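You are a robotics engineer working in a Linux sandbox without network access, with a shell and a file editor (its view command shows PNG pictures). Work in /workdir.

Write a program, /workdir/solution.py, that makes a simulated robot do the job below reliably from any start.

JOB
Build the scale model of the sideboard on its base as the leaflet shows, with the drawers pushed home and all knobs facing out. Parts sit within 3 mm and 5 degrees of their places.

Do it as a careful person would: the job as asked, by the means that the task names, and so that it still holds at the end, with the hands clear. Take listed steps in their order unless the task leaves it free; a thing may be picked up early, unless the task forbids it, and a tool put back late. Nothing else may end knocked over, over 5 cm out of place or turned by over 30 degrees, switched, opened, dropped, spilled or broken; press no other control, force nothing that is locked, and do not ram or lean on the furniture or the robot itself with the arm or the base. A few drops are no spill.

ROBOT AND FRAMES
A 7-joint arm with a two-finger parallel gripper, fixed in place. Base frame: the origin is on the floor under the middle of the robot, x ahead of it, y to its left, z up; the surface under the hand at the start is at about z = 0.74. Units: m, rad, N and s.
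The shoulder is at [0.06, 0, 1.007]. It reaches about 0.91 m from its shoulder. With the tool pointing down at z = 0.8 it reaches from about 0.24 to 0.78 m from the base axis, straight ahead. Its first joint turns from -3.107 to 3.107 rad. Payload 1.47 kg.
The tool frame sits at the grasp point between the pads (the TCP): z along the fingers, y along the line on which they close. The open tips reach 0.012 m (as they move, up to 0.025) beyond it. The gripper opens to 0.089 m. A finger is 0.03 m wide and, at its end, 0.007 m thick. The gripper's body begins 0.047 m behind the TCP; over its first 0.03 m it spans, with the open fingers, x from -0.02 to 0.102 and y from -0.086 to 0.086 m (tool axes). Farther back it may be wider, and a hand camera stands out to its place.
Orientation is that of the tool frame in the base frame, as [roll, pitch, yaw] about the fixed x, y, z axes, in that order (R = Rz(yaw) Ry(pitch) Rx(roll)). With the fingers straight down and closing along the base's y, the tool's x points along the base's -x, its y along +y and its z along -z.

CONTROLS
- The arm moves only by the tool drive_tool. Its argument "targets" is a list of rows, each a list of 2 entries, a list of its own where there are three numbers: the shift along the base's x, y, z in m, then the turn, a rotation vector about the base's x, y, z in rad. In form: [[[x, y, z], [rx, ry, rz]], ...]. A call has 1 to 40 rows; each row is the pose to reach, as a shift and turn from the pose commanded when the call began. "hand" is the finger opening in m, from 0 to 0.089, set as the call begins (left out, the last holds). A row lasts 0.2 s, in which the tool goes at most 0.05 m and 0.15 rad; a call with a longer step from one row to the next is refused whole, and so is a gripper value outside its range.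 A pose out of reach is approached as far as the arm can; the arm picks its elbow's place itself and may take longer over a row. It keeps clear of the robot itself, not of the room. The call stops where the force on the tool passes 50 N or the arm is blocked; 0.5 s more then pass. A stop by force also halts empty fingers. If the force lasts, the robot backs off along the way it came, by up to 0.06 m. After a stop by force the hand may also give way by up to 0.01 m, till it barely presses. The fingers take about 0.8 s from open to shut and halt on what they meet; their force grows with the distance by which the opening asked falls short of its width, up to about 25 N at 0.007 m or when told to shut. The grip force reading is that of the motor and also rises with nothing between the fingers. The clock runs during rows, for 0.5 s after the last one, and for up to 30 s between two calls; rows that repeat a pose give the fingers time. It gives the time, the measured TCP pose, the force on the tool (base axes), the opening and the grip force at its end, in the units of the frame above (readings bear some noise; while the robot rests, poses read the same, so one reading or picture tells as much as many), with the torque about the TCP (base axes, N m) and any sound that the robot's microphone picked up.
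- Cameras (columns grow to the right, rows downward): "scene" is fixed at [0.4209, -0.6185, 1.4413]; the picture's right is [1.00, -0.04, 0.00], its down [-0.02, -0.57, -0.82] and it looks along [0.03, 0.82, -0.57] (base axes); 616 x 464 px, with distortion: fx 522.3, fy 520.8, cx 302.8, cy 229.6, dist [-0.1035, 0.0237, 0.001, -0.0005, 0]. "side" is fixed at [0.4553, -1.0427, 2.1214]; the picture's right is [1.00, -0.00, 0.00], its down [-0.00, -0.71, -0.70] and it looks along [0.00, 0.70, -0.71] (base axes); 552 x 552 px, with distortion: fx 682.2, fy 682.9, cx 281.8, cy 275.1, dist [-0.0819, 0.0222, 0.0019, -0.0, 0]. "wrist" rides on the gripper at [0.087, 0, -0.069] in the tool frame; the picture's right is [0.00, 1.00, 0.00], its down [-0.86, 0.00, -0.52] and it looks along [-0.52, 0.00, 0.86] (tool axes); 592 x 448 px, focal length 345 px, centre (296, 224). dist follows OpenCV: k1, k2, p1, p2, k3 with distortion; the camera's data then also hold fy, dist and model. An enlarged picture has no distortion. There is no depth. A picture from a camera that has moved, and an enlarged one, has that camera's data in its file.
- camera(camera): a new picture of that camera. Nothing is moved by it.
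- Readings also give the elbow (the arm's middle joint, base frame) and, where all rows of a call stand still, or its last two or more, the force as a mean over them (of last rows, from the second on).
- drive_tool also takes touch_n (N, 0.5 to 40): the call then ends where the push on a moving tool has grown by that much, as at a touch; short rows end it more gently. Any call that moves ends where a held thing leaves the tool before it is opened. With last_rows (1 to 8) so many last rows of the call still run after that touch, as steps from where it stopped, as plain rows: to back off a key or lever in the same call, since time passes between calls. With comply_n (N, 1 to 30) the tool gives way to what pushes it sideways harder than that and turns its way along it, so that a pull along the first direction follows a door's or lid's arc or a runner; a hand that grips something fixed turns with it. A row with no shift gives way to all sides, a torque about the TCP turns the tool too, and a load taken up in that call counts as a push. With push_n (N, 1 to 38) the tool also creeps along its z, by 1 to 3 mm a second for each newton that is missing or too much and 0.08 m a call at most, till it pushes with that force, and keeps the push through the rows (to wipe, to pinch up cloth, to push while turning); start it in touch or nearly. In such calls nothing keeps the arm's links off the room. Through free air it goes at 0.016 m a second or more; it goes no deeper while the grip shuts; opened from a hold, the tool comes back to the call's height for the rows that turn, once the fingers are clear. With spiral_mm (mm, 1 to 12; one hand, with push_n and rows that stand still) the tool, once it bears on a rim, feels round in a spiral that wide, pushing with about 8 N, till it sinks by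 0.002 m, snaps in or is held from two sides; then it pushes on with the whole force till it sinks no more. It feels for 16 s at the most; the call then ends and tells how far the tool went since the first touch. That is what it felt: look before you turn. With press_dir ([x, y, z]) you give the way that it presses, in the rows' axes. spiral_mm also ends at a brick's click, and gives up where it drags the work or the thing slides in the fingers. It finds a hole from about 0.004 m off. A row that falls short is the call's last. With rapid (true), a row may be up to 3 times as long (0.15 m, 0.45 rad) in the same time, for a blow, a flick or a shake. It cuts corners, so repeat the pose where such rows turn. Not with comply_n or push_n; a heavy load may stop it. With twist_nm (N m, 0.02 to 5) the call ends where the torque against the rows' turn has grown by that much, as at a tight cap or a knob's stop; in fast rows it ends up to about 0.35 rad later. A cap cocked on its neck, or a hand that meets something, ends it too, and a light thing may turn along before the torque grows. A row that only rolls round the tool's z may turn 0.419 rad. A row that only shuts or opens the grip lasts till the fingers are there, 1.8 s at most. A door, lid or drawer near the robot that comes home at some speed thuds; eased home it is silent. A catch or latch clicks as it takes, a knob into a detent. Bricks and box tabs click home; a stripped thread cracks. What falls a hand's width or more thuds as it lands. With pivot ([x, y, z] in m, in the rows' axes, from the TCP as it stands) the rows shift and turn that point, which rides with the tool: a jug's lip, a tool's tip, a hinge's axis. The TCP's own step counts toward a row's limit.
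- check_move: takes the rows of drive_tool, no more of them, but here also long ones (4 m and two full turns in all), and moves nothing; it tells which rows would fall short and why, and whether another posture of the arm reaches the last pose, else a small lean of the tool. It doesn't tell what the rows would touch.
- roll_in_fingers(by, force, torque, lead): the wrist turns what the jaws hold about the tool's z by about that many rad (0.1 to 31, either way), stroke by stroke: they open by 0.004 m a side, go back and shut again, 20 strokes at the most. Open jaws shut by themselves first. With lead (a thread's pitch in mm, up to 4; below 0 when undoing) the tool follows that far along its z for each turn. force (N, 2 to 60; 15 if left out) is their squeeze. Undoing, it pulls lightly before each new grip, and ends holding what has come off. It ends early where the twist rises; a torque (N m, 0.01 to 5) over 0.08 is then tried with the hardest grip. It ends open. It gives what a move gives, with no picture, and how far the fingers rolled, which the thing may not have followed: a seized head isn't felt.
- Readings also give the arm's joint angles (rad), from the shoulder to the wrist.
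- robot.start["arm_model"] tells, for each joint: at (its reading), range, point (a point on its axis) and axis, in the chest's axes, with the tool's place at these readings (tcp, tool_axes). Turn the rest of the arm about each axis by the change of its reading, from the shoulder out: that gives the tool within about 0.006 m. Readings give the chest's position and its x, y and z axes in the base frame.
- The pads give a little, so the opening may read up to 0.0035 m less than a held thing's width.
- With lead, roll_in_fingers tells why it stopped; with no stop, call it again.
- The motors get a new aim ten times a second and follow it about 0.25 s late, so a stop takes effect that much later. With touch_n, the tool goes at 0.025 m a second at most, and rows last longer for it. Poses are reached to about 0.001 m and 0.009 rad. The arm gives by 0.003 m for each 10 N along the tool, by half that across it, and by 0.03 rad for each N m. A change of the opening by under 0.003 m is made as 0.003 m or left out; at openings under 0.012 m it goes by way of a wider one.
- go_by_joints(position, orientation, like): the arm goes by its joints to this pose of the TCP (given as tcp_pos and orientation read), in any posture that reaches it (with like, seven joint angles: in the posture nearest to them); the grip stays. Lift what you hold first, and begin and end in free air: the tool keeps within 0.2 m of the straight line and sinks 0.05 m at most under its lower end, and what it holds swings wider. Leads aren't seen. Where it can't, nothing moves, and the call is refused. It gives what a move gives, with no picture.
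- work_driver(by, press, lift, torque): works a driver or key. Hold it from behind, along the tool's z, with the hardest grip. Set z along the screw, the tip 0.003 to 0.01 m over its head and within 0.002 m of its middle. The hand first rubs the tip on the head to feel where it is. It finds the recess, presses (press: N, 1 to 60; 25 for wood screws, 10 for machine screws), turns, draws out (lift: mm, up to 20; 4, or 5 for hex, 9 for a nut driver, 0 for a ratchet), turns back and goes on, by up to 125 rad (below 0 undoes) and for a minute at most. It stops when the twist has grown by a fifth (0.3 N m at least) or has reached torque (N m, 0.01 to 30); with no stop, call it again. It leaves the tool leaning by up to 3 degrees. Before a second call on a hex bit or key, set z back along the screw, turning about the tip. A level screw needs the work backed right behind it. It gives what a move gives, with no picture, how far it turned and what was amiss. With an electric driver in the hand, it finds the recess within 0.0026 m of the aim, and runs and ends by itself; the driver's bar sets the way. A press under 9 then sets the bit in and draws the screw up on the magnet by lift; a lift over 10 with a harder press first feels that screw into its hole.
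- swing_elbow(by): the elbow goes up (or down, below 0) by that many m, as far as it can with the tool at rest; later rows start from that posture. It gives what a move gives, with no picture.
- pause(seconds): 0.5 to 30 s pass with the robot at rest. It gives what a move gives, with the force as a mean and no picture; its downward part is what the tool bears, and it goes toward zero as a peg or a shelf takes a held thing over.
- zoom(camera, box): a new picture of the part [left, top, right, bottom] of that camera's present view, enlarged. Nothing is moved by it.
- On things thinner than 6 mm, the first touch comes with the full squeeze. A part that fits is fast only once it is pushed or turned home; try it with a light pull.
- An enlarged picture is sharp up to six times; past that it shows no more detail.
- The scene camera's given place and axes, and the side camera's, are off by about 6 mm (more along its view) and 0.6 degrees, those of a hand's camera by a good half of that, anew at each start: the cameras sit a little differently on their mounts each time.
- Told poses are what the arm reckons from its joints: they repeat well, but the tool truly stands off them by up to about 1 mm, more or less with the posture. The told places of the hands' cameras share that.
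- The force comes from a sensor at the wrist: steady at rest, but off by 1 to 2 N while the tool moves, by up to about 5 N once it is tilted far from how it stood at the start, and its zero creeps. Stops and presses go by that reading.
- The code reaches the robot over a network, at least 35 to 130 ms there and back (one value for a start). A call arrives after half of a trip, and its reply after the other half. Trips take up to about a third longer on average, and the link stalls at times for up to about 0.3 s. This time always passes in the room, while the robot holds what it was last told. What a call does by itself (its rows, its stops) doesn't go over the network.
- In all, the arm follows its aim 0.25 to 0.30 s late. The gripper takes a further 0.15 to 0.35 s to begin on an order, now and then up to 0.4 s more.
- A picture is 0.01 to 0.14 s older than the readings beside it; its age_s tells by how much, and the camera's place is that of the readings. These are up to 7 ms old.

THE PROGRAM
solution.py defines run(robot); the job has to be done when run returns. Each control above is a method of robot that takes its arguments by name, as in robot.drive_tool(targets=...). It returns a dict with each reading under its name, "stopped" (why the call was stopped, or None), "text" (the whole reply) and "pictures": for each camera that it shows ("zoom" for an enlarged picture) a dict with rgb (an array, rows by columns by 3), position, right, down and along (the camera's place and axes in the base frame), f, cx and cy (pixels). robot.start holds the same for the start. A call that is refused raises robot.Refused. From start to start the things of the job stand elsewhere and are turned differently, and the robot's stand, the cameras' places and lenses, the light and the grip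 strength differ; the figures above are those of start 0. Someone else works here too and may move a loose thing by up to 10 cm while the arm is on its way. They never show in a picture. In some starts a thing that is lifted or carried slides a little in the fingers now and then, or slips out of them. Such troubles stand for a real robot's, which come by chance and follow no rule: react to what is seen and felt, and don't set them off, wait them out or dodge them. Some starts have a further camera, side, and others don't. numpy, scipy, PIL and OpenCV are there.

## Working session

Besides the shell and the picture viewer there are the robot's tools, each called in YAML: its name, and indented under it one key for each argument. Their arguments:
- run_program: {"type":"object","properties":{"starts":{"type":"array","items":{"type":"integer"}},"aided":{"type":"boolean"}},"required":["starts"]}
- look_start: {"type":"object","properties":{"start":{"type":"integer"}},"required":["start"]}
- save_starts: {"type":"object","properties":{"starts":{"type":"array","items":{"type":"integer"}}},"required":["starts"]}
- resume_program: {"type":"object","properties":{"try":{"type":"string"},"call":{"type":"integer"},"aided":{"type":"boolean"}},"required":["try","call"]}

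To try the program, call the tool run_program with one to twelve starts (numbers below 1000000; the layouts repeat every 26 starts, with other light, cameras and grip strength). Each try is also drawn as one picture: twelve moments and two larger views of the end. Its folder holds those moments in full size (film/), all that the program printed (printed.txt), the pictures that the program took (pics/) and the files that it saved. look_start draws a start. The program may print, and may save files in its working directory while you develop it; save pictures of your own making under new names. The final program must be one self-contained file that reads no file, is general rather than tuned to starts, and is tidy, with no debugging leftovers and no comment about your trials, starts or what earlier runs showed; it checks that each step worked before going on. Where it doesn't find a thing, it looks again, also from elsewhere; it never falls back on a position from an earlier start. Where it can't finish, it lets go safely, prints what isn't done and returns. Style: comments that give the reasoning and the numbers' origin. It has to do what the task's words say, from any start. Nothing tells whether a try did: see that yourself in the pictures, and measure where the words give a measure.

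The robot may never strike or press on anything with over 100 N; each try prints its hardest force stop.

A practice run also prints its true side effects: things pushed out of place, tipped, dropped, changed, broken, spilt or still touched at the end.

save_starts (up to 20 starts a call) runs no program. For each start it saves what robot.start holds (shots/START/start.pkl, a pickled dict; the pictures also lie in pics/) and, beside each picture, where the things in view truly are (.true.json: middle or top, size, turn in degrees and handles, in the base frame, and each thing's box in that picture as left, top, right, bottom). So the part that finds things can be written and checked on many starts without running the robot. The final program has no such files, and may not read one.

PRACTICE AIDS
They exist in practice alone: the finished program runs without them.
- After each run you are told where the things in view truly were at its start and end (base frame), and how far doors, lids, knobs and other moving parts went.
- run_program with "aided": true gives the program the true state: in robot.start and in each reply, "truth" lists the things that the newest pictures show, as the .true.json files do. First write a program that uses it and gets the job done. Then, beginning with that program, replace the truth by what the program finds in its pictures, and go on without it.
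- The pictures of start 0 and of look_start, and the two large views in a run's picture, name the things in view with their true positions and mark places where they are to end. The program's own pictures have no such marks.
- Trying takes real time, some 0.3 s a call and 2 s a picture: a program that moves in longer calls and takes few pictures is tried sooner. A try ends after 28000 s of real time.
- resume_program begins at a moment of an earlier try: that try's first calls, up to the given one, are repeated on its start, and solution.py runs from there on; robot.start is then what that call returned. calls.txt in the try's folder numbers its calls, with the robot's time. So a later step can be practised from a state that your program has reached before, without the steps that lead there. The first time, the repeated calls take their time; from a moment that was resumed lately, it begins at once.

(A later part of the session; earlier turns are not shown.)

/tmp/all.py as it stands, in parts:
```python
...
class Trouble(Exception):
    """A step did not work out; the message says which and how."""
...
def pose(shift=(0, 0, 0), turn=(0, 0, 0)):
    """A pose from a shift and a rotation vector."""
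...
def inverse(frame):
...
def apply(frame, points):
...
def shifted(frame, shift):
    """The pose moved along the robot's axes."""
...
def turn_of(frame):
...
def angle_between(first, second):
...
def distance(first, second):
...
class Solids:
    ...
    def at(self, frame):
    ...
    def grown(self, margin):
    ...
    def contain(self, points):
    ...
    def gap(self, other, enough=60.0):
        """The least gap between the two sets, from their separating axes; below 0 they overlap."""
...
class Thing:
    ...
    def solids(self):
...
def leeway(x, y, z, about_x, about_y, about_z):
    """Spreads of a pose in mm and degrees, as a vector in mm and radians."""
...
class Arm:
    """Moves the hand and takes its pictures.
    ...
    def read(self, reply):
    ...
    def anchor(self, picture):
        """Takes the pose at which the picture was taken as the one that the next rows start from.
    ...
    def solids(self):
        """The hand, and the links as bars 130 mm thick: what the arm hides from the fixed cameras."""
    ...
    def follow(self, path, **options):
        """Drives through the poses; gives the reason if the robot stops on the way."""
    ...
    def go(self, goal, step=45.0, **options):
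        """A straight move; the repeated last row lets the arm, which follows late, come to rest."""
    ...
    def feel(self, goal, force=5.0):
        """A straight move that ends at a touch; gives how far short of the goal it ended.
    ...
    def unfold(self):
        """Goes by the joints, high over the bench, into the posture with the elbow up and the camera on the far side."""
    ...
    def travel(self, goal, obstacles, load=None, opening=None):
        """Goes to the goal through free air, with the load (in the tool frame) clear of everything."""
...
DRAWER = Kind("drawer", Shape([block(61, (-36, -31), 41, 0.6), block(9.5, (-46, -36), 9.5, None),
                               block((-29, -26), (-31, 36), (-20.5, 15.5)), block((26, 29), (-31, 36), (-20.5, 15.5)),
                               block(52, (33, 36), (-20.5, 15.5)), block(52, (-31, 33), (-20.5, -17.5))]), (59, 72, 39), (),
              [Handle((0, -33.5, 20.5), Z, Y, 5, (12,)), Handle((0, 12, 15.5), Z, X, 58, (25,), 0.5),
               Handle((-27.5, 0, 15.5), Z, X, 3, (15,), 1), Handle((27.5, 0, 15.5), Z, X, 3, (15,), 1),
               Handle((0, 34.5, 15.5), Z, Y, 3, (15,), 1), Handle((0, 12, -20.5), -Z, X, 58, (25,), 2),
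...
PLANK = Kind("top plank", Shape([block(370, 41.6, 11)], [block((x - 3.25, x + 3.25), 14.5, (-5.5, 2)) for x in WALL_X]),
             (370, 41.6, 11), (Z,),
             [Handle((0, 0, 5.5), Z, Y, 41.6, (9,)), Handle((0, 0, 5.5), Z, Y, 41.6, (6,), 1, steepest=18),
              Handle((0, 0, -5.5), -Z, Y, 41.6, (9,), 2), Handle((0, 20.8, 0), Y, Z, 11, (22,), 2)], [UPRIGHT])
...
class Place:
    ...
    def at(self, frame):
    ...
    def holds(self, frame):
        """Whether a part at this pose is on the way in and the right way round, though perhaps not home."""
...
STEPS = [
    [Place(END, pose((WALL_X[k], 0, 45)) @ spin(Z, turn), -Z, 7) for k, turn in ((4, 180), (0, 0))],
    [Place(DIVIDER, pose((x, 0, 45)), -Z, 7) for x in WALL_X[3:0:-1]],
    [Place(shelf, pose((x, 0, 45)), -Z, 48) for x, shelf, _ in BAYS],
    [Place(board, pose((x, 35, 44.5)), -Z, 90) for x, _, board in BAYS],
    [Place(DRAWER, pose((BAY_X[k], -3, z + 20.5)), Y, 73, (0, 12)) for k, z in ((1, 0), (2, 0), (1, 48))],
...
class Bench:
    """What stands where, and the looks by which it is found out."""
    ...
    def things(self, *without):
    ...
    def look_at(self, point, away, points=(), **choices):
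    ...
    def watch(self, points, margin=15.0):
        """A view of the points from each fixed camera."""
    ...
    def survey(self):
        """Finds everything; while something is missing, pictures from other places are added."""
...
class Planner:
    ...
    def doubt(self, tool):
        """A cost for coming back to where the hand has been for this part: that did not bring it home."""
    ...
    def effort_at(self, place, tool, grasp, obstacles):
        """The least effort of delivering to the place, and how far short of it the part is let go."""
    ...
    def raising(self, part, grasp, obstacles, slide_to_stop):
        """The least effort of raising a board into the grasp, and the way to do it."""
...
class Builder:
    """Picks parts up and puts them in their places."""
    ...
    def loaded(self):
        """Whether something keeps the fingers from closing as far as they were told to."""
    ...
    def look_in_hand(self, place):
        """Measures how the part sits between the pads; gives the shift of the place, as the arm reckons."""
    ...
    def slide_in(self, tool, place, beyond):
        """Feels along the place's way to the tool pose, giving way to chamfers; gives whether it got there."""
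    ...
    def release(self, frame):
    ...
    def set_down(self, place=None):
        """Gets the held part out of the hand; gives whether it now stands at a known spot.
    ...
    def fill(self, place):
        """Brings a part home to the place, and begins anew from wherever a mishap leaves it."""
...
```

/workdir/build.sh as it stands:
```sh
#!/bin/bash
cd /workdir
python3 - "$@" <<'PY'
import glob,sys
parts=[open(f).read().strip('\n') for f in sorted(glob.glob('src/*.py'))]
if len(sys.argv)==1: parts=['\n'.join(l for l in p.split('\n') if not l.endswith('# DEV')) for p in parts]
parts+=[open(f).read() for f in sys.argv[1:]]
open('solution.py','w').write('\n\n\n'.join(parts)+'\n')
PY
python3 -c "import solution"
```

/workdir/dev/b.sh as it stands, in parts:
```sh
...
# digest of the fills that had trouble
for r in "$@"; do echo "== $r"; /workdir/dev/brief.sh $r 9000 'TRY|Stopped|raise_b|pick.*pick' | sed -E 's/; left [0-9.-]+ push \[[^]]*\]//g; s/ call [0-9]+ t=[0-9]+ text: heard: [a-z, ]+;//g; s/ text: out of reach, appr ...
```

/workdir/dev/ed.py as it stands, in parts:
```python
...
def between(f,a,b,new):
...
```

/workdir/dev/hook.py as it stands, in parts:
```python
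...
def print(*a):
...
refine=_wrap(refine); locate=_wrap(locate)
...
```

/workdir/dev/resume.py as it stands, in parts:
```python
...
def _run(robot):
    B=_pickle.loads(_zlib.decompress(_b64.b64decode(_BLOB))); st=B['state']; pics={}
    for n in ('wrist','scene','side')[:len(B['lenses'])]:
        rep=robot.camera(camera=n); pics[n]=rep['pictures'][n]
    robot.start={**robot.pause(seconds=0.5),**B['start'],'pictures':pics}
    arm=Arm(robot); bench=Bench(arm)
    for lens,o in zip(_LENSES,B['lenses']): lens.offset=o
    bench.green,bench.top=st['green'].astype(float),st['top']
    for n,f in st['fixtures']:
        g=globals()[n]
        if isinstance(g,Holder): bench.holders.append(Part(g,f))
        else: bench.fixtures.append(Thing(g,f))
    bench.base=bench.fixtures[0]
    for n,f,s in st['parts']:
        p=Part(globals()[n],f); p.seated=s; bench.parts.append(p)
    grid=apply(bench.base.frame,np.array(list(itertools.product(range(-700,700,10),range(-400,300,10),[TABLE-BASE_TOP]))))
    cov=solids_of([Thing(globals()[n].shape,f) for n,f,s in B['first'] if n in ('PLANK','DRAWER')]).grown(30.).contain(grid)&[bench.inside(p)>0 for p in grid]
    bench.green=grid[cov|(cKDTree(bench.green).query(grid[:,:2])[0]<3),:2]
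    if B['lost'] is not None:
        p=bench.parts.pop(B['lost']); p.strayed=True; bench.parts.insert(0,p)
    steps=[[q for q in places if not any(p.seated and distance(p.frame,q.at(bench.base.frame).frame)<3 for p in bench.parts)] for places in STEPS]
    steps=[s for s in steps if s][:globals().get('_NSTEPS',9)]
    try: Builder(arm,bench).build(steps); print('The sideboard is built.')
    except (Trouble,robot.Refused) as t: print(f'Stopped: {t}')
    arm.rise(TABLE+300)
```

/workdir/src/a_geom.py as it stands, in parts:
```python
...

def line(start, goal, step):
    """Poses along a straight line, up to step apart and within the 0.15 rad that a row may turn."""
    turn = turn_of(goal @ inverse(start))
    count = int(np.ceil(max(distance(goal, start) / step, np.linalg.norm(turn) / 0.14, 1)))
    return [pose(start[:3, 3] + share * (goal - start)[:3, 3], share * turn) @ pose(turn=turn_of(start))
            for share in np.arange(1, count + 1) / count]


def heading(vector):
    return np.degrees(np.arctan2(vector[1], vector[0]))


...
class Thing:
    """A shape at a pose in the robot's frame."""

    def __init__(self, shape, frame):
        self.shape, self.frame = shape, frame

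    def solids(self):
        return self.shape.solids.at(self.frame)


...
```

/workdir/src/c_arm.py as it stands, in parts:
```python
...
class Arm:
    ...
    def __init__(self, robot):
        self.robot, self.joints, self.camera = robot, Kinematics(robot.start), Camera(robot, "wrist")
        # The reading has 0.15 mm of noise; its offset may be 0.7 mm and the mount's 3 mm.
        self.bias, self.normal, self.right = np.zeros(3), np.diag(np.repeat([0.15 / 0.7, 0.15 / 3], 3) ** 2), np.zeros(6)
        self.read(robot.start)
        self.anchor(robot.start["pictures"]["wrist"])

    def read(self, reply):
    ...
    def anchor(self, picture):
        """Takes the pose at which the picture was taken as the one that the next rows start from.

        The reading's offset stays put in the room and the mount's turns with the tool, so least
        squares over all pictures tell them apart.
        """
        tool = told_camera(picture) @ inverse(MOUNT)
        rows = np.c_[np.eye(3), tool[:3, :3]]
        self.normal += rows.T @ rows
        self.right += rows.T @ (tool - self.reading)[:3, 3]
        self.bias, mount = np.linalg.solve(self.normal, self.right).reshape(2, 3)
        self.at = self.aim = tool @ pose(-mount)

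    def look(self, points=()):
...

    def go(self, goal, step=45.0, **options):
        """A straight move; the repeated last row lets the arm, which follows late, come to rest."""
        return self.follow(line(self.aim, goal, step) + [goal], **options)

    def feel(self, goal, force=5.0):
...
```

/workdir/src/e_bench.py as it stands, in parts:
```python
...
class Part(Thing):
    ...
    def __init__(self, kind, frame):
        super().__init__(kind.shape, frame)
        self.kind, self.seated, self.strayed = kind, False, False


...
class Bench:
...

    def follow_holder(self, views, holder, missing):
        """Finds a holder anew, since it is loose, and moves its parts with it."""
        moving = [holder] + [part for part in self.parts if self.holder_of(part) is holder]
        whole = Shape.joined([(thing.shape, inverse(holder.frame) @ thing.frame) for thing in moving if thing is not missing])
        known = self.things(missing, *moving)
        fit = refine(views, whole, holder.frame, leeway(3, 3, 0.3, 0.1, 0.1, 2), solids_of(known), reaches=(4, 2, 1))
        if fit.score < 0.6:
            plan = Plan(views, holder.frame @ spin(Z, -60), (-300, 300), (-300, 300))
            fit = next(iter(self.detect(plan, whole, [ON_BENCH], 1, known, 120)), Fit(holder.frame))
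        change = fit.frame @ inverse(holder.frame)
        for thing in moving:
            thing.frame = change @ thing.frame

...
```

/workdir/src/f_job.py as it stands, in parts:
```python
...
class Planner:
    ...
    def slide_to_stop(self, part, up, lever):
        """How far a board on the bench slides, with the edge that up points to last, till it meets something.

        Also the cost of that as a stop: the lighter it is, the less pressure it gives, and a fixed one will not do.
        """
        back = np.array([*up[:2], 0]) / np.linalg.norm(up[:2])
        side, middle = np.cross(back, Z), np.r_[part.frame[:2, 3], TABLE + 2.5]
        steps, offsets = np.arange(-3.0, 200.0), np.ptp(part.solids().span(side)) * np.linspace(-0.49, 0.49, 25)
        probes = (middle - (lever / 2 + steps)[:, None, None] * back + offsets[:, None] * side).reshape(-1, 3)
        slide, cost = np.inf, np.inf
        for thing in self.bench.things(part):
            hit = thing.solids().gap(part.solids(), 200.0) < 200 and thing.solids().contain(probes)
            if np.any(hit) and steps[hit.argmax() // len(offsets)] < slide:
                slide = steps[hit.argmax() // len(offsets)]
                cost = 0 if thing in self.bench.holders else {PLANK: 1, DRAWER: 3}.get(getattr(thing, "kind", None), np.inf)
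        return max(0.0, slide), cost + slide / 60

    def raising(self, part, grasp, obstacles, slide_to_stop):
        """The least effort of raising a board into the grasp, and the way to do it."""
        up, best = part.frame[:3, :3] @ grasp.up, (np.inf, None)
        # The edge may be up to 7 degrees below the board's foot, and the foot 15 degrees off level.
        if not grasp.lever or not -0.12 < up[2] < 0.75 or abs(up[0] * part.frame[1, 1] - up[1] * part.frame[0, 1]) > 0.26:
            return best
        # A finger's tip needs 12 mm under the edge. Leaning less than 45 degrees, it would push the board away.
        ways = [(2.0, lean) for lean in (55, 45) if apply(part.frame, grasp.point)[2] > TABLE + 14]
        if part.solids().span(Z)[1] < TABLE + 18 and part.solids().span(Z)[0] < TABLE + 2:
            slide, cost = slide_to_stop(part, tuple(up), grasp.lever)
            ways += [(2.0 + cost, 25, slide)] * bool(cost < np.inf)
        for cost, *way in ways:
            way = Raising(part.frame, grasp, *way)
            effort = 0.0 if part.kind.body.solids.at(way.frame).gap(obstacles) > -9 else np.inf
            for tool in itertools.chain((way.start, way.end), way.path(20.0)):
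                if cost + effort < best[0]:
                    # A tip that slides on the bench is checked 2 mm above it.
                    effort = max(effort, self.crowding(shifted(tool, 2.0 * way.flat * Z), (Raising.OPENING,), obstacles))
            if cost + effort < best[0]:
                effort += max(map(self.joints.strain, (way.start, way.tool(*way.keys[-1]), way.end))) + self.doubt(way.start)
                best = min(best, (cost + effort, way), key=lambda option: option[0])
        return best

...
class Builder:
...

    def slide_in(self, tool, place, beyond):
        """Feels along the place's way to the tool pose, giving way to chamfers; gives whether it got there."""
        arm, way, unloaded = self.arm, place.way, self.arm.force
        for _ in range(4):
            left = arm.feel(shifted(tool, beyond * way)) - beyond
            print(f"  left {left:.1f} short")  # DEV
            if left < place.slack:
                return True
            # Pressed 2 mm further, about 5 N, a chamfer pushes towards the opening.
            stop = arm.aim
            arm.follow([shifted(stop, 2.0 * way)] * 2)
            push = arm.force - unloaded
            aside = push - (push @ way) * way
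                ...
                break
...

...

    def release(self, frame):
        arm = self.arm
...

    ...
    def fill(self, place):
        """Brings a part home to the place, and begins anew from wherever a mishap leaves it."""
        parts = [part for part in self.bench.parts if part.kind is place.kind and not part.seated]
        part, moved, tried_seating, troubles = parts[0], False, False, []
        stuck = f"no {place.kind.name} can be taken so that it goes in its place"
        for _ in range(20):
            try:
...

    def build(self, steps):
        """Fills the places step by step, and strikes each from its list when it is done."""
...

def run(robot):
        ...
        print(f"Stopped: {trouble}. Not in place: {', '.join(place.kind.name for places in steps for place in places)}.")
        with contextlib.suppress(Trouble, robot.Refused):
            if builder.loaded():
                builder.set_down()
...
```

```bash
cd /workdir && cat > /tmp/e.py <<'E'
from dev.ed import *
sub(C,'''        self.read(robot.start)
        self.anchor(''','''        self.read(robot.start)
        self.aim = self.at
        self.anchor(''')
sub(C,'''        """Takes the pose at which the picture was taken as the one that the next rows start from.

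        The reading's offset stays put in the room and the mount's turns with the tool, so least
        squares over all pictures tell them apart.
        """''','''        """Takes the pose from a picture, and corrects the aim, which the next rows start from.

        The reading's offset stays put in the room and the mount's turns with the tool, so least
        squares over all pictures tell them apart. Each move ends about 0.3 mm and 0.15 degrees
        off its aim, anew each time, so only a third of a difference of that size is taken over.
        """''')
sub(C,'''        self.at = self.aim = tool @ pose(-mount)
''','''        self.at = tool @ pose(-mount)
        share = 0.35 if distance(self.at, self.aim) < 1.3 and angle_between(self.at, self.aim) < 0.6 else 1.0
        self.aim = blend(self.aim, self.at, share)
''')
between(A,'def line(start','def heading','''def blend(start, goal, share):
    """The pose that lies a share of the way from start to goal."""
    return pose((start + share * (goal - start))[:3, 3], share * turn_of(goal @ inverse(start))) @ pose(turn=turn_of(start))


def line(start, goal, step):
    """Poses along a straight line, up to step apart and 8 degrees, a little under what a row may turn."""
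    count = int(np.ceil(max(distance(goal, start) / step, angle_between(goal, start) / 8, 1)))
    return [blend(start, goal, k / count) for k in range(1, count + 1)]


''')
sub(C,'''    def go(self, goal, step=45.0, **options):
        """A straight move; the repeated last row lets the arm, which follows late, come to rest."""
        return self.follow(line(self.aim, goal, step) + [goal], **options)
''','''    def go(self, goal, step=45.0, rest=1, **options):
        """A straight move; the last row is repeated to let the arm, which follows late, come to rest."""
        return self.follow(line(self.aim, goal, step) + [goal] * rest, **options)
''')
between(F,'    def slide_in(','    def release(','''    def slide_in(self, way, length, slack, force, tries):
        """Feels along the way by a length, giving way to chamfers; gives whether less than the slack is left."""
        arm, unloaded = self.arm, self.arm.force
        goal = shifted(arm.aim, length * way)
        for _ in range(tries):
            left = arm.feel(goal, force)
            print(f"  left {left - slack:.1f} short {((arm.force - unloaded) @ self.bench.base.frame[:3, :3]).round(1)}")  # DEV
            if left < slack:
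                return True
            # Pressed 2 mm further, about 5 N, a chamfer pushes towards the opening.
            stop = arm.aim
            arm.follow([shifted(stop, min(left, 2.0) * way)] * 2)
            push = arm.force - unloaded
            aside = push - (push @ way) * way
            print(f"  left {left - slack:.1f} push {(push @ self.bench.base.frame[:3, :3]).round(1)}")  # DEV
            if np.linalg.norm(aside) < 0.5 and -push @ way > 1.5:
                break
            nudge = 0.5 * aside / max(np.linalg.norm(aside), 0.7)
            goal = shifted(goal, nudge)
            arm.go(shifted(stop, nudge - way))
        return False

    def insert(self, place, short):
        """From 3 mm before the place's stroke, goes in till the part is short of home by so much; gives whether it got there."""
        arm, length, unloaded = self.arm, 3 + place.stroke - short, self.arm.force
        if place.stroke > 40:
            # A part that lands on a corner turns in the fingers at about 3 N and drags the loose wall's top
            # aside; after 6 mm of that the shelf falls. So the first 3.5 mm are a gentle move of their own.
            if not self.slide_in(place.way, 6.5, 0.3, 2.5, 2) or (unloaded - arm.force) @ place.way > 1.3:
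                return False
            length -= 6.5
        # The walls would tip if a drawer were pushed far beyond home.
        beyond = 0.0 if short else 2.0 if place.lift.any() else 3.5
        return self.slide_in(place.way, length + beyond, place.slack + beyond, 5.0, 4)

    def put(self, place, goal):
        """Brings the held part along the place's way, by touch, and lets it go."""
        arm, part, obstacles = self.arm, self.part, self.bench.obstacles(self.part)

        def before(shift, gap):
            return shifted(shift @ goal @ inverse(self.held), place.lift - (place.stroke + gap) * place.way)

        def let_go_at():
            effort, short = self.planner.effort_at(place, goal @ inverse(self.held), self.grasp, obstacles)
            if effort == np.inf:
                raise Trouble(f"the {part.kind.name} has slid too far in the fingers")
            return short

        let_go_at()
        arm.travel(before(np.eye(4), 25), obstacles, part.shape.solids.at(self.held))
        start, short = before(self.look_in_hand(place), 4), let_go_at()
        # The clearances are 0.4 mm a side, so tries 0.7 mm apart cannot pass over the opening.
        across = [0.7 * axis for axis in goal[:3, :3].T if abs(axis @ place.way) < 0.5]
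        leading = goal[:3, :3].T @ place.way * part.kind.size / 2
        for offset in np.dot([(0, 0), *sorted(itertools.product(range(-3, 4), repeat=2), key=np.linalg.norm)[:25]], across):
            for _ in range(3):
                if arm.go(start, rest=4):
                    raise Trouble(f"the {part.kind.name} touched something")
                start, short = before(self.look_in_hand(place), 4), let_go_at()
                if distance(start, arm.at) < 2.0 and angle_between(start, arm.at) < 0.4:
                    break
            # Any turn brings a new error with it. So what is left of one stays, and the leading face is aimed.
            miss = apply(start @ self.held, leading) - apply(arm.at @ self.held, leading)
            start = shifted(arm.aim, (arm.at - arm.aim)[:3, 3] + miss) if angle_between(start, arm.at) < 0.7 else start
            arm.go(shifted(start, place.way + offset))
            if self.insert(place, short):
                self.release(goal if place.cost else shifted(goal, -short * place.way))
                return
        raise Trouble(f"the {part.kind.name} does not go in")

''')
between(F,'        slide, cost = np.inf, np.inf\n        for thing in self.bench.things(part):','    def raising(self','''        slide, cost = np.inf, np.inf
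        for thing in self.bench.things(part):
            hit = thing.solids().gap(part.solids(), 200.0) < 200 and thing.solids().contain(probes).reshape(len(steps), -1)
            if np.any(hit) and steps[hit.any(1).argmax()] < slide:
                first = hit.any(1).argmax()
                slide, cost = steps[first], 0 if thing in self.bench.holders else {PLANK: 1, DRAWER: 3}.get(thing.kind, np.inf)
                # The board slides off a stop unless, within 10 mm, a third of its edge bears on it.
                cost += np.inf if hit[first:first + 11].any(0).mean() < 0.3 else 0
        return max(0.0, slide), cost + slide / 60

''')
sub(A,'''    """A shape at a pose in the robot's frame."""

    def __init__(self, shape, frame):
        self.shape, self.frame = shape, frame
''','''    """A shape at a pose in the robot's frame."""

    def __init__(self, shape, frame, kind=None):
        self.shape, self.frame, self.kind = shape, frame, kind
''')
sub(E_,'''        super().__init__(kind.shape, frame)
        self.kind, self.seated, self.strayed = kind, False, False
''','''        super().__init__(kind.shape, frame, kind)
        self.seated = self.strayed = False
''')
sub(E_,'''    def follow_holder(self''','''    def review(self):
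        """Looks at the whole model; a seated part that has plainly gone counts as loose again."""
        middle, corners = apply(self.base.frame, 50 * Z), self.base.solids().grown(50.0).corners()
        views = self.watch(corners) + [self.look_at(middle, 330, rolls=(135, -135, 90, -90, 0), slants=(31, 15))]
        for part in [part for part in self.parts if part.seated]:
            fit = refine(views, part.shape, part.frame, leeway(1, 1, 1, 1, 1, 1), self.obstacles(part))
            print(f"  review {part.kind.name} {fit.score:.2f} {fit.shown:.0f}")  # DEV
            part.seated = fit.score > 0.45 or fit.shown < 40 or True
        for place in [place.at(self.base.frame) for places in STEPS for place in places]:  # DEV
            if not any(part.seated and place.holds(part.frame) for part in self.parts):  # DEV
                fit = refine(views, place.kind.shape, place.frame, leeway(1, 1, 1, 1, 1, 1), self.obstacles())  # DEV
                print(f"  empty {place.kind.name} {fit.score:.2f} {fit.shown:.0f}")  # DEV

    def follow_holder(self''')
sub(F,'''        parts = [part for part in self.bench.parts if part.kind is place.kind and not part.seated]
        part, moved,''','''        parts = [part for part in self.bench.parts if part.kind is place.kind and not part.seated]
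        parts.sort(key=lambda part: not place.holds(part.frame))
        part, moved,''')
between(F,'    def build(self','    with contextlib.suppress(Trouble, robot.Refused):\n        arm.rise','''    def unfilled(self, steps):
        """The places of these steps that have no part yet."""
        places = [place.at(self.bench.base.frame) for step in steps for place in step]
        return [place for place in places if not any(part.seated and place.holds(part.frame) for part in self.bench.parts)]

    def build(self):
        """Does the steps in their order, and reviews the model after each."""
        for count in range(1, len(STEPS) + 1):
            # The order within a step is free, and taking the other parts may free one that has fallen among them.
            for _ in range(3):
                for place in self.unfilled(STEPS[:count]):
                    try:
                        self.fill(place)
                    except Trouble as trouble:
                        print(f"Leaving this place for now: {trouble}.")
                self.bench.review()
                if not self.unfilled(STEPS[:count]):
                    break
            else:
                raise Trouble(f"step {count + 1} of the leaflet cannot be finished")


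def run(robot):
    arm = Arm(robot)
    bench = Bench(arm)
    builder = Builder(arm, bench)
    try:
        arm.unfold()
        bench.survey()
        builder.build()
    except (Trouble, robot.Refused) as trouble:
        missing = [place.kind.name for place in builder.unfilled(STEPS)] if bench.base else ["all parts"]
        print(f"Stopped: {trouble}. Not in place: {', '.join(missing)}.")
        with contextlib.suppress(Trouble, robot.Refused):
            if builder.loaded():
                builder.set_down()
    else:
        print("The sideboard is built.")
''')
sub('dev/resume.py',"""    steps=[[q for q in places if not any(p.seated and distance(p.frame,q.at(bench.base.frame).frame)<3 for p in bench.parts)] for places in STEPS]
    steps=[s for s in steps if s][:globals().get('_NSTEPS',9)]
    try: Builder(arm,bench).build(steps);""","""    B_=Builder(arm,bench); first=min(k for k in range(len(STEPS)) if B_.unfilled(STEPS[k:k+1]))
    STEPS[:]=STEPS[first:first+globals().get('_NSTEPS',9)]
    try: B_.build();""")
E
PYTHONPATH=. python3 /tmp/e.py && ./build.sh dev/hook.py && grep -n "wrapped" src/*.py; dev/py -m dev.t_case 035_start114:0,4,9
```

```text
src/a_geom.py:89:def wrapped(degrees):
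035_start114:0 narrow backboard z743 up [-0.01  1.   -0.01]: lying d3 c2.0 1>0 10s | place FLIP d16 c2.2 50>45 0s
035_start114:4 narrow backboard z742 up [0. 1. 0.]: lying d3 c2.0 0>0 9s | place FLIP d16 c2.2 50>45 0s
035_start114:9 narrow backboard z742 up [ 0.01 -1.    0.  ]: lying d3 c2.0 0>0 10s | place FLIP d16 c2.2 50>45 0s
```

```bash
cd /workdir && cat > /tmp/e.py <<'E'
from dev.ed import *
between(F,'    def doubt(self','    def crowding','''    def doubt(self, tool):
        """A cost for coming back to where the hand has been for this part; three visits rule the spot out."""
        visits = sum(np.exp(-(distance(tool, other) / 30) ** 2 - (angle_between(tool, other) / 20) ** 2) for other in self.tried)
        return visits if visits < 2.2 else np.inf

''')
between(A,'def wrapped','# ---------------------------------------------------------------------------- shapes','')
E
PYTHONPATH=. python3 /tmp/e.py && grep -ln wrapped dev/*.py; ./build.sh dev/hook.py
```

```text
dev/t5.py
dev/t8.py
dev/t9.py
dev/t_mom.py
```

run_program:
  starts: [130,131,132,133]

```text
start 130: the program ran to its end; ended at 985 s after 663 calls; force stops 0; side effects: none; picture: runs/036_start130/film.png
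truly, at the start (base frame, m): model end middle [-0.001, 0.512, 0.8], turned -50.0 degrees; model divider middle [-0.03, 0.547, 0.8], turned -50.0 degrees; model divider middle [0.029, 0.476, 0.8], turned -50.0 degrees; model divider middle [0.089, 0.406, 0.8], turned -50.0 degrees; model end middle [0.059, 0.441, 0.8], turned 130.0 degrees; wide model shelf middle [0.105, 0.662, 0.761], turned -65.0 degrees; wide model backboard middle [0.622, 0.127, 0.793], turned -47.0 degrees; narrow model shelf middle [0.151, 0.563, 0.761], turned -65.0 degrees; narrow model backboard middle [0.566, 0.076, 0.793], turned -47.0 degrees; narrow model shelf middle [0.238, 0.603, 0.761], turned -65.0 degrees; narrow model backboard middle [0.594, 0.101, 0.793], turned -47.0 degrees; wide model shelf middle [0.192, 0.702, 0.761], turned -65.0 degrees; wide model backboard middle [0.65, 0.153, 0.793], turned -47.0 degrees; model drawer middle [0.705, -0.038, 0.76], turned -101.0 degrees; model drawer middle [0.824, 0.173, 0.76], turned 14.0 degrees; model drawer middle [0.609, 0.307, 0.76], turned 51.0 degrees
truly, at the end (base frame, m): model end middle [0.292, 0.465, 0.817], turned -45.0 degrees; model divider middle [0.363, 0.394, 0.817], turned -45.0 degrees; model divider middle [0.414, 0.343, 0.817], turned -45.0 degrees; model divider middle [0.465, 0.292, 0.817], turned -45.0 degrees; model end middle [0.536, 0.222, 0.817], turned 135.0 degrees; wide model shelf middle [0.327, 0.43, 0.817], turned -45.0 degrees; wide model backboard middle [0.525, 0.281, 0.817], turned 135.0 degrees; narrow model shelf middle [0.389, 0.369, 0.817], turned -45.0 degrees; narrow model backboard middle [0.464, 0.343, 0.817], turned 135.0 degrees; narrow model shelf middle [0.44, 0.318, 0.817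], turned -45.0 degrees; narrow model backboard middle [0.413, 0.394, 0.817], turned 135.0 degrees; wide model shelf middle [0.501, 0.256, 0.817], turned -45.0 degrees; wide model backboard middle [0.352, 0.455, 0.817], turned 135.0 degrees; model drawer middle [0.383, 0.363, 0.792], turned -45.0 degrees; model drawer middle [0.383, 0.363, 0.84], turned -45.0 degrees; model drawer middle [0.433, 0.312, 0.792], turned -45.0 degrees
The sideboard is built.
end t=985 cpu=134

start 131: the program ran to its end; ended at 915 s after 611 calls; force stops 0; side effects: none; picture: runs/036_start131/film.png
truly, at the start (base frame, m): model end middle [0.015, 0.581, 0.8], turned -41.0 degrees; model divider middle [-0.02, 0.611, 0.8], turned -41.0 degrees; model divider middle [0.05, 0.55, 0.8], turned -41.0 degrees; model divider middle [0.119, 0.49, 0.8], turned -41.0 degrees; model end middle [0.085, 0.52, 0.8], turned 139.0 degrees; wide model shelf middle [0.156, 0.706, 0.761], turned -39.0 degrees; wide model backboard middle [0.637, 0.251, 0.793], turned -37.0 degrees; narrow model shelf middle [0.241, 0.638, 0.761], turned -39.0 degrees; narrow model backboard middle [0.591, 0.19, 0.793], turned -37.0 degrees; narrow model shelf middle [0.301, 0.713, 0.761], turned -39.0 degrees; narrow model backboard middle [0.614, 0.22, 0.793], turned -37.0 degrees; wide model shelf middle [0.216, 0.781, 0.761], turned -39.0 degrees; wide model backboard middle [0.659, 0.281, 0.793], turned -37.0 degrees; model drawer middle [0.684, 0.084, 0.76], turned 51.0 degrees; model drawer middle [0.74, 0.34, 0.76], turned -37.0 degrees; model drawer middle [0.844, 0.137, 0.76], turned -44.0 degrees
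truly, at the end (base frame, m): model end middle [0.292, 0.536, 0.817], turned -45.0 degrees; model divider middle [0.465, 0.363, 0.817], turned 135.0 degrees; model divider middle [0.414, 0.414, 0.817], turned -45.0 degrees; model divider middle [0.363, 0.465, 0.817], turned -45.0 degrees; model end middle [0.535, 0.292, 0.817], turned 135.0 degrees; wide model shelf middle [0.327, 0.501, 0.817], turned -45.0 degrees; wide model backboard middle [0.352, 0.526, 0.817], turned -45.0 degrees; narrow model shelf middle [0.389, 0.44, 0.817], turned -45.0 degrees; narrow model backboard middle [0.413, 0.465, 0.817], turned -45.0 degrees; narrow model shelf middle [0.44, 0.389, 0.817], turned -45.0 degrees; narrow model backboard middle [0.464, 0.414, 0.817], turned -45.0 degrees; wide model shelf middle [0.501, 0.327, 0.817], turned 135.0 degrees; wide model backboard middle [0.525, 0.352, 0.817], turned -45.0 degrees; model drawer middle [0.383, 0.434, 0.792], turned -45.0 degrees; model drawer middle [0.433, 0.383, 0.792], turned -44.0 degrees; model drawer middle [0.383, 0.434, 0.84], turned -45.0 degrees
The sideboard is built.
end t=914 cpu=127

start 132: the program ran to its end; ended at 928 s after 623 calls; force stops 0; side effects: none; picture: runs/036_start132/film.png
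truly, at the start (base frame, m): model end middle [0.07, 0.483, 0.8], turned -36.0 degrees; model divider middle [0.034, 0.51, 0.8], turned -36.0 degrees; model divider middle [0.108, 0.456, 0.8], turned -36.0 degrees; model divider middle [0.182, 0.401, 0.8], turned -36.0 degrees; model end middle [0.145, 0.428, 0.8], turned 144.0 degrees; wide model shelf middle [0.21, 0.569, 0.761], turned -36.0 degrees; wide model backboard middle [0.655, 0.113, 0.793], turned -45.0 degrees; narrow model shelf middle [0.298, 0.505, 0.761], turned -36.0 degrees; narrow model backboard middle [0.602, 0.06, 0.793], turned -45.0 degrees; narrow model shelf middle [0.355, 0.582, 0.761], turned -36.0 degrees; narrow model backboard middle [0.628, 0.087, 0.793], turned -45.0 degrees; wide model shelf middle [0.267, 0.647, 0.761], turned -36.0 degrees; wide model backboard middle [0.682, 0.14, 0.793], turned -45.0 degrees; model drawer middle [0.642, -0.103, 0.76], turned 52.0 degrees; model drawer middle [0.763, 0.189, 0.76], turned -164.0 degrees; model drawer middle [0.766, -0.031, 0.76], turned -100.0 degrees
truly, at the end (base frame, m): model end middle [0.328, 0.43, 0.817], turned -45.0 degrees; model divider middle [0.5, 0.257, 0.817], turned -45.0 degrees; model divider middle [0.449, 0.308, 0.817], turned -45.0 degrees; model divider middle [0.399, 0.359, 0.817], turned -45.0 degrees; model end middle [0.571, 0.186, 0.817], turned 135.0 degrees; wide model shelf middle [0.363, 0.395, 0.817], turned -45.0 degrees; wide model backboard middle [0.387, 0.42, 0.817], turned -45.0 degrees; narrow model shelf middle [0.475, 0.282, 0.817], turned 135.0 degrees; narrow model backboard middle [0.449, 0.358, 0.817], turned -45.0 degrees; narrow model shelf middle [0.424, 0.333, 0.817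], turned -45.0 degrees; narrow model backboard middle [0.5, 0.307, 0.817], turned -45.0 degrees; wide model shelf middle [0.536, 0.221, 0.817], turned -45.0 degrees; wide model backboard middle [0.561, 0.246, 0.817], turned -45.0 degrees; model drawer middle [0.418, 0.328, 0.792], turned -45.0 degrees; model drawer middle [0.418, 0.328, 0.84], turned -45.0 degrees; model drawer middle [0.469, 0.276, 0.792], turned -46.0 degrees
The sideboard is built.
end t=928 cpu=129

start 133: the program ran to its end; ended at 892 s after 591 calls; force stops 0; side effects: none; picture: runs/036_start133/film.png
truly, at the start (base frame, m): model end middle [0.366, 0.269, 0.8], turned -88.0 degrees; model divider middle [0.365, 0.314, 0.8], turned -88.0 degrees; model divider middle [0.367, 0.222, 0.8], turned -88.0 degrees; model divider middle [0.37, 0.13, 0.8], turned -88.0 degrees; model end middle [0.369, 0.176, 0.8], turned 92.0 degrees; wide model shelf middle [0.554, 0.325, 0.761], turned -113.0 degrees; wide model backboard middle [0.448, -0.39, 0.793], turned -90.0 degrees; narrow model shelf middle [0.511, 0.225, 0.761], turned -113.0 degrees; narrow model backboard middle [0.372, -0.39, 0.793], turned -90.0 degrees; narrow model shelf middle [0.6, 0.188, 0.761], turned -113.0 degrees; narrow model backboard middle [0.41, -0.39, 0.793], turned -90.0 degrees; wide model shelf middle [0.642, 0.288, 0.761], turned -113.0 degrees; wide model backboard middle [0.486, -0.391, 0.793], turned -90.0 degrees; model drawer middle [0.59, -0.358, 0.76], turned 113.0 degrees; model drawer middle [0.442, -0.566, 0.76], turned 73.0 degrees; model drawer middle [0.678, -0.521, 0.76], turned 150.0 degrees
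truly, at the end (base frame, m): model end middle [0.486, 0.072, 0.817], turned -90.0 degrees; model divider middle [0.485, -0.172, 0.817], turned -90.0 degrees; model divider middle [0.485, -0.1, 0.817], turned -90.0 degrees; model divider middle [0.485, -0.028, 0.817], turned -90.0 degrees; model end middle [0.485, -0.272, 0.817], turned 90.0 degrees; wide model shelf middle [0.486, 0.023, 0.817], turned -90.0 degrees; wide model backboard middle [0.521, 0.023, 0.817], turned -90.0 degrees; narrow model shelf middle [0.486, -0.064, 0.817], turned -90.0 degrees; narrow model backboard middle [0.521, -0.064, 0.817], turned -90.0 degrees; narrow model shelf middle [0.486, -0.136, 0.817], turned -90.0 degrees; narrow model backboard middle [0.52, -0.136, 0.817], turned -90.0 degrees; wide model shelf middle [0.486, -0.223, 0.817], turned -90.0 degrees; wide model backboard middle [0.52, -0.223, 0.817], turned -90.0 degrees; model drawer middle [0.477, -0.136, 0.792], turned -90.0 degrees; model drawer middle [0.477, -0.064, 0.792], turned -91.0 degrees; model drawer middle [0.477, -0.064, 0.84], turned -90.0 degrees
The sideboard is built.
end t=892 cpu=127
```

```bash
cd /workdir; cat > dev/t_review.py <<'E'
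import sys,re,collections,glob
import numpy as np
D=collections.defaultdict(list)
for run in sys.argv[1:]:
    for l in open(run+'/log.txt'):
        m=re.match(r'\s+(review|empty) ([a-z ]+) ([\d.]+) (\d+)',l)
        if m: D[m[2],m[1]].append((float(m[3]),int(m[4])))
for k in sorted(D):
    a=np.array(D[k]); b=a[a[:,1]>=20]
    print('%-28s'%' '.join(k),len(a),'n>=20:',len(b),'score pct0,5,50,95,100',np.percentile(b[:,0],[0,5,50,95,100]).round(2) if len(b) else '', 'shown',np.percentile(a[:,1],[0,25,50,100]).round())
E
python3 dev/t_review.py runs/036_*; for r in runs/036_*; do dev/brief.sh $(basename $r) 600 'push \[|TRY|left.*left.*left' | sed -E 's/pick@[^;]*;//; s/; ?seat.*//; s/ call [0-9]+ t=[0-9]+ text: heard: [a-z, ]+;//g; s/  */ /g' | cut -c1-330; done
```

```text
divider empty                12 n>=20: 12 score pct0,5,50,95,100 [0.08 0.09 0.11 0.17 0.18] shown [554. 568. 576. 611.]
divider review               72 n>=20: 72 score pct0,5,50,95,100 [0.7  0.81 0.89 0.93 0.96] shown [ 61. 250. 370. 576.]
door empty                   40 n>=20: 40 score pct0,5,50,95,100 [0.14 0.15 0.32 0.39 0.41] shown [341. 468. 492. 571.]
door review                  16 n>=20: 16 score pct0,5,50,95,100 [0.81 0.86 0.96 0.97 0.97] shown [289. 374. 394. 502.]
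drawer empty                 48 n>=20: 48 score pct0,5,50,95,100 [0.07 0.09 0.38 0.58 0.63] shown [ 62.  91. 130. 380.]
drawer review                36 n>=20: 36 score pct0,5,50,95,100 [0.7  0.77 0.9  0.97 0.99] shown [ 30.  57.  76. 209.]
end review                   56 n>=20: 56 score pct0,5,50,95,100 [0.81 0.85 0.9  0.96 0.99] shown [ 62. 272. 339. 567.]
narrow backboard empty       24 n>=20: 24 score pct0,5,50,95,100 [0.05 0.06 0.24 0.47 0.55] shown [ 20.  52.  62. 169.]
narrow backboard review      32 n>=20: 24 score pct0,5,50,95,100 [0.82 0.83 0.96 1.   1.  ] shown [ 0. 15. 42. 61.]
narrow shelf empty           16 n>=20: 16 score pct0,5,50,95,100 [0.06 0.07 0.2  0.42 0.47] shown [ 54.  67. 130. 177.]
narrow shelf review          40 n>=20: 27 score pct0,5,50,95,100 [0.77 0.79 0.9  0.98 0.99] shown [ 0.  0. 56. 85.]
top plank empty              48 n>=20: 48 score pct0,5,50,95,100 [0.14 0.18 0.25 0.36 0.38] shown [175. 235. 260. 278.]
top plank review             8 n>=20: 8 score pct0,5,50,95,100 [0.85 0.85 0.92 0.93 0.93] shown [154. 169. 187. 239.]
wide backboard empty         24 n>=20: 24 score pct0,5,50,95,100 [0.11 0.14 0.24 0.37 0.38] shown [ 25.  63.  70. 169.]
wide backboard review        32 n>=20: 24 score pct0,5,50,95,100 [0.84 0.89 0.97 1.   1.  ] shown [ 0. 32. 52. 78.]
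wide shelf empty             16 n>=20: 16 score pct0,5,50,95,100 [0.14 0.15 0.32 0.49 0.53] shown [ 69. 102. 126. 181.]
wide shelf review            40 n>=20: 32 score pct0,5,50,95,100 [0.82 0.85 0.94 1.   1.  ] shown [  0.  28.  81. 111.]
[151] divider:;put; left 4.5 short [-0.2 -0.2 -0.1]; left 4.5 push [-0.1 -0. -0.1]; left -1.0 short [ 0.2 -0.1 0.9]
[309] wide backboard:;put; left -0.3 short [-0. 0. 0.1]; left 3.8 short [-0.3 -0.6 1.2]; left 3.8 push [-0.7 -1.3 4. ]; left 3.8 short [-0.5 -0.5 0.6]; left 3.8 push [-0.7 -1.3 3.6]; left 3.9 short [ 0. -0.1 0.4]; left 3.9 push [0.1 0.1 3.3]; left -0.3 short [-0.1 -0.2 0.4]; left -2.2 short [0.3 0.3 0.7]
[352] narrow backboard:;put; left 2.6 short [0.4 0.1 0. ]; left 2.6 push [ 0.3 -0.1 0.3]; left 2.6 short [ 0.3 -0.3 0.2]; left 2.6 push [ 0.2 -0.2 0.1]; left 4.1 short [-0.1 0.2 0.5]; left 4.1 push [-0.1 -0.4 3.4]; left 3.8 short [0.3 0. 0.3]; left 3.8 push [ 0.4 -0.8 3.1]; left 3.7 short [ 0.4 -0.1 0.5]; left 3.7 push [ 0.3 -0.
[606] top plank:;drag@612 top plank by [-32. -31. -0.] turn 0;put; left 2.1 short [-0.1 -0.5 0.7]; left 2.1 push [ 0. -1.6 3.9]; left 2.0 short [ 0.1 -0.4 0.6]; left 2.0 push [-0. -1. 3.6]; left -1.2 short [-0.1 -0.1 -0.5]; pushed 0.1 True
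[233] narrow shelf:;put; left -0.3 short [-0. -0.3 -0.1]; left 0.8 short [ 0.1 -1.1 1.1]; left 0.8 push [ 0.6 -1.9 3.3]; left -1.0 short [-0.1 -0.1 1. ]
[535] top plank:;put; left 5.1 short [ 0.1 -0.6 1. ]; left 5.1 push [-0.2 -0.5 3.1]; left 1.0 short [ 0.1 -0.1 -0.2]; left 1.0 push [ 0.5 -0.4 1. ]; left -0.8 short [-0.1 -0.6 1.5]
[156] divider:;put; left 3.8 short [-0.3 -0.1 -0.4]; left 3.8 push [-0.1 -0.1 0.3]; left -1.1 short [-0.1 0.1 1.2]
[232] narrow shelf:;put; left -0.3 short [-0.1 -0.2 0.1]; left 0.3 short [-0.2 -0.1 -0. ]; left 0.3 push [-0.2 0.1 1.3]; left -1.0 short [-0. -0.1 0.6]
[545] top plank:;put; left 4.7 short [-0.2 -0.6 1.1]; left 4.7 push [-0.2 -0.6 3.5]; left 4.1 short [-0.1 0.4 -0.3]; left 4.1 push [0. 0.8 1.8]; left -1.8 short [-0. -0.1 1.7]
```

```bash
cd /workdir && grep -l "fill call 352" runs/036*/log.txt; for r in runs/036*; do awk '/fill call 352 /{f=1} /fill call/&&!/fill call 352 /{f=0} f' $r/log.txt | grep -v "guide" | cut -c1-170; done
```

```text
runs/036_start130/log.txt
runs/036_start133/log.txt
fill call 352 t=538 cpu=93: ===== narrow backboard lens (4.0 1.3 3.3 | 0.3 0.1 -0.1)
    #294 come_over locate NARROW_BOARD pics [163] score 0.89 shown 40 d=(-0.3 0.2 -0.0 | 0.1 0.1 -0.0)
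pick call 355 t=546 cpu=93: narrow backboard at (593.0 100.7 792.9 | -0.0 -0.1 132.4) tilt 0 cost 0.00 w 4 d 16 tool [ 11. 542. 846. -58.   0.  -0.]
put call 359 t=553 cpu=93: (-36.0 35.0 44.5 | -0.0 0.0 0.0) w=4.0 q=[ 1.   0.6 -1.   1.9  0.6  1.   0.6]
    #298 look_in_hand refine NARROW_BOARD pics [164, 165, 166] score 0.96 shown 135 d=(-0.5 -0.1 0.7 | -0.1 0.1 -0.3)
    #299 look_in_hand locate NARROW_BOARD pics [164, 165, 166] score 0.96 shown 135 d=(-0.5 -0.1 0.7 | -0.1 0.0 -0.3)
    #303 look_in_hand refine NARROW_BOARD pics [167, 168, 169] score 0.93 shown 136 d=(0.1 -0.0 0.0 | -0.0 -0.0 -0.0)
    #304 look_in_hand locate NARROW_BOARD pics [167, 168, 169] score 0.93 shown 136 d=(0.1 -0.0 0.0 | -0.0 -0.0 -0.0)
      call 370 t=567 drive_tool stopped: stopped in row 5: the force on the tool changed by as much as was asked; the commanded pose now lies on the row's line, as far al
  left 2.6 short [0.4 0.1 0. ]
  left 2.6 push [ 0.3 -0.1  0.3]
      call 373 t=570 drive_tool stopped: stopped in row 4: the force on the tool changed by as much as was asked; the commanded pose now lies on the row's line, as far al
  left 2.6 short [ 0.3 -0.3  0.2]
  left 2.6 push [ 0.2 -0.2  0.1]
    #308 look_in_hand refine NARROW_BOARD pics [170, 171, 172] score 0.93 shown 136 d=(0.0 -0.0 0.1 | -0.1 -0.1 0.0)
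    #309 look_in_hand locate NARROW_BOARD pics [170, 171, 172] score 0.93 shown 136 d=(0.0 -0.0 0.1 | -0.1 -0.1 0.0)
      call 381 t=577 drive_tool stopped: stopped in row 4: the force on the tool changed by as much as was asked; the commanded pose now lies on the row's line, as far al
  left 4.1 short [-0.1  0.2  0.5]
  left 4.1 push [-0.1 -0.4  3.4]
    #313 look_in_hand refine NARROW_BOARD pics [173, 174, 175] score 0.94 shown 136 d=(-0.0 -0.0 -0.1 | 0.0 0.1 -0.0)
    #314 look_in_hand locate NARROW_BOARD pics [173, 174, 175] score 0.94 shown 136 d=(-0.0 -0.0 -0.1 | 0.0 0.1 -0.0)
      call 388 t=583 drive_tool stopped: stopped in row 5: the force on the tool changed by as much as was asked; the commanded pose now lies on the row's line, as far al
  left 3.8 short [0.3 0.  0.3]
  left 3.8 push [ 0.4 -0.8  3.1]
      call 391 t=586 drive_tool stopped: stopped in row 3: the force on the tool changed by as much as was asked; the commanded pose now lies on the row's line, as far al
  left 3.7 short [ 0.4 -0.1  0.5]
  left 3.7 push [ 0.3 -0.4  3.3]
    #318 look_in_hand refine NARROW_BOARD pics [176, 177, 178] score 0.93 shown 136 d=(0.1 0.0 0.0 | 0.0 -0.0 0.0)
    #319 look_in_hand locate NARROW_BOARD pics [176, 177, 178] score 0.93 shown 136 d=(0.1 0.0 0.0 | 0.0 -0.0 0.0)
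  left -0.3 short [-0.1 -0.   0.3]
      call 400 t=600 drive_tool stopped: stopped in row 27: the force on the tool changed by as much as was asked; the commanded pose now lies on the row's line, as far a
  left -1.9 short [-0.1 -0.2  0.6]
    #323 look_at_seat locate NARROW_BOARD pics [179, 180, 181] score 0.98 shown 56 d=(0.2 0.1 0.2 | -0.0 0.0 0.3)
  seated: [0.2 0.1 0.2] 0.3 0.98/56 proud 0.2
fill call 352 t=526 cpu=94: ===== narrow backboard lens (-1.2 1.6 -3.7 | 0.1 0.1 0.2)
    #299 come_over locate NARROW_BOARD pics [167] score 0.96 shown 40 d=(-0.1 0.2 -0.0 | -0.3 -0.1 -0.1)
pick call 354 t=530 cpu=94: narrow backboard at (409.8 -390.6 792.4 | -0.2 0.2 -90.5) tilt 0 cost 0.00 w 4 d 16 tool [-48. 524. 845. -42.  -0.   0.]
put call 358 t=537 cpu=94: (36.0 35.0 44.5 | 0.0 0.0 -0.0) w=4.0 q=[-0.6  0.3 -0.3  2.   0.1  0.9  0.7]
    #303 look_in_hand refine NARROW_BOARD pics [168, 169, 170] score 0.96 shown 124 d=(-0.1 -0.1 0.2 | 0.0 0.5 0.3)
    #304 look_in_hand locate NARROW_BOARD pics [168, 169, 170] score 0.96 shown 124 d=(-0.1 -0.1 0.2 | 0.0 0.5 0.3)
    #308 look_in_hand refine NARROW_BOARD pics [171, 172, 173] score 0.92 shown 123 d=(-0.1 -0.0 -0.1 | -0.0 0.0 0.0)
    #309 look_in_hand locate NARROW_BOARD pics [171, 172, 173] score 0.92 shown 123 d=(-0.1 -0.0 -0.1 | -0.0 0.0 0.0)
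  left -0.3 short [ 0.1 -0.3  0.2]
      call 369 t=553 drive_tool stopped: stopped in row 29: the force on the tool changed by as much as was asked; the commanded pose now lies on the row's line, as far a
  left -2.4 short [0.  0.2 0.8]
    #313 look_at_seat locate NARROW_BOARD pics [174, 175, 176] score 0.99 shown 60 d=(-1.0 0.4 0.4 | 0.5 0.0 -0.4)
  seated: [-1.   0.4  0.4] 0.6 0.99/60 proud 0.5
    #314 review refine NARROW_BOARD pics [177, 178, 179] score 0.99 shown 51 d=(0.0 0.1 0.4 | -0.1 -0.0 -0.0)
  review narrow backboard 0.99 52
    #315 review refine NARROW_BOARD pics [177, 178, 179] score 0.95 shown 60 d=(0.3 -0.0 0.2 | 0.0 0.2 -0.4)
  review narrow backboard 0.95 61
    #316 review refine WIDE_BOARD pics [177, 178, 179] score 1.00 shown 45 d=(-0.4 0.3 -0.2 | -0.2 -0.1 -0.2)
  review wide backboard 1.00 46
    #317 review refine WIDE_BOARD pics [177, 178, 179] score 0.97 shown 66 d=(0.3 0.1 0.2 | -0.1 -0.1 -0.1)
  review wide backboard 0.97 67
    #318 review refine WIDE_SHELF pics [177, 178, 179] score 0.98 shown 82 d=(0.8 0.3 -0.2 | 0.4 0.2 0.1)
  review wide shelf 0.98 83
    #319 review refine WIDE_SHELF pics [177, 178, 179] score 0.98 shown 87 d=(0.1 0.3 -0.4 | 0.1 -0.2 0.1)
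  review wide shelf 0.98 88
    #320 review refine NARROW_SHELF pics [177, 178, 179] score 0.96 shown 61 d=(-0.5 0.5 -0.1 | 0.4 0.0 0.1)
  review narrow shelf 0.96 61
    #321 review refine NARROW_SHELF pics [177, 178, 179] score 0.95 shown 67 d=(0.1 0.5 -0.4 | 0.2 -0.1 -0.2)
  review narrow shelf 0.95 68
    #322 review refine DIVIDER pics [177, 178, 179] score 0.87 shown 424 d=(0.1 -0.2 -0.4 | 0.1 -0.1 -0.1)
  review divider 0.87 424
    #323 review refine END pics [177, 178, 179] score 0.84 shown 357 d=(-0.1 0.1 -0.3 | -0.0 -0.0 0.2)
  review end 0.84 358
    #324 review refine DIVIDER pics [177, 178, 179] score 0.88 shown 420 d=(0.0 0.2 -0.3 | 0.2 -0.1 0.1)
  review divider 0.88 421
    #325 review refine END pics [177, 178, 179] score 0.90 shown 394 d=(-0.1 -0.1 -0.5 | 0.0 0.0 -0.1)
  review end 0.90 394
    #326 review refine DIVIDER pics [177, 178, 179] score 0.81 shown 385 d=(-0.2 0.1 -0.2 | 0.1 0.1 0.2)
  review divider 0.81 385
    #327 review refine DRAWER pics [177, 178, 179] score 0.52 shown 61 d=(0.2 0.8 0.1 | -0.1 0.0 -0.3)
  empty drawer 0.52 62
    #328 review refine DRAWER pics [177, 178, 179] score 0.58 shown 72 d=(0.4 1.0 -0.0 | -0.2 0.1 -0.2)
  empty drawer 0.58 73
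    #329 review refine DRAWER pics [177, 178, 179] score 0.43 shown 191 d=(0.3 0.9 -0.6 | 0.1 0.1 0.1)
  empty drawer 0.43 192
    #330 review refine DOOR pics [177, 178, 179] score 0.38 shown 448 d=(0.2 0.2 -0.0 | 0.2 0.2 0.1)
  empty door 0.38 449
    #331 review refine DOOR pics [177, 178, 179] score 0.38 shown 461 d=(-0.1 0.2 -0.1 | 0.4 -0.0 -0.2)
  empty door 0.38 461
    #332 review refine PLANK pics [177, 178, 179] score 0.20 shown 256 d=(-0.5 -0.1 0.1 | 0.0 -0.5 0.1)
  empty top plank 0.20 257
    #333 review refine PLANK pics [177, 178, 179] score 0.34 shown 269 d=(-0.2 -0.5 -0.0 | 0.1 -0.7 -0.1)
  empty top plank 0.34 270
```

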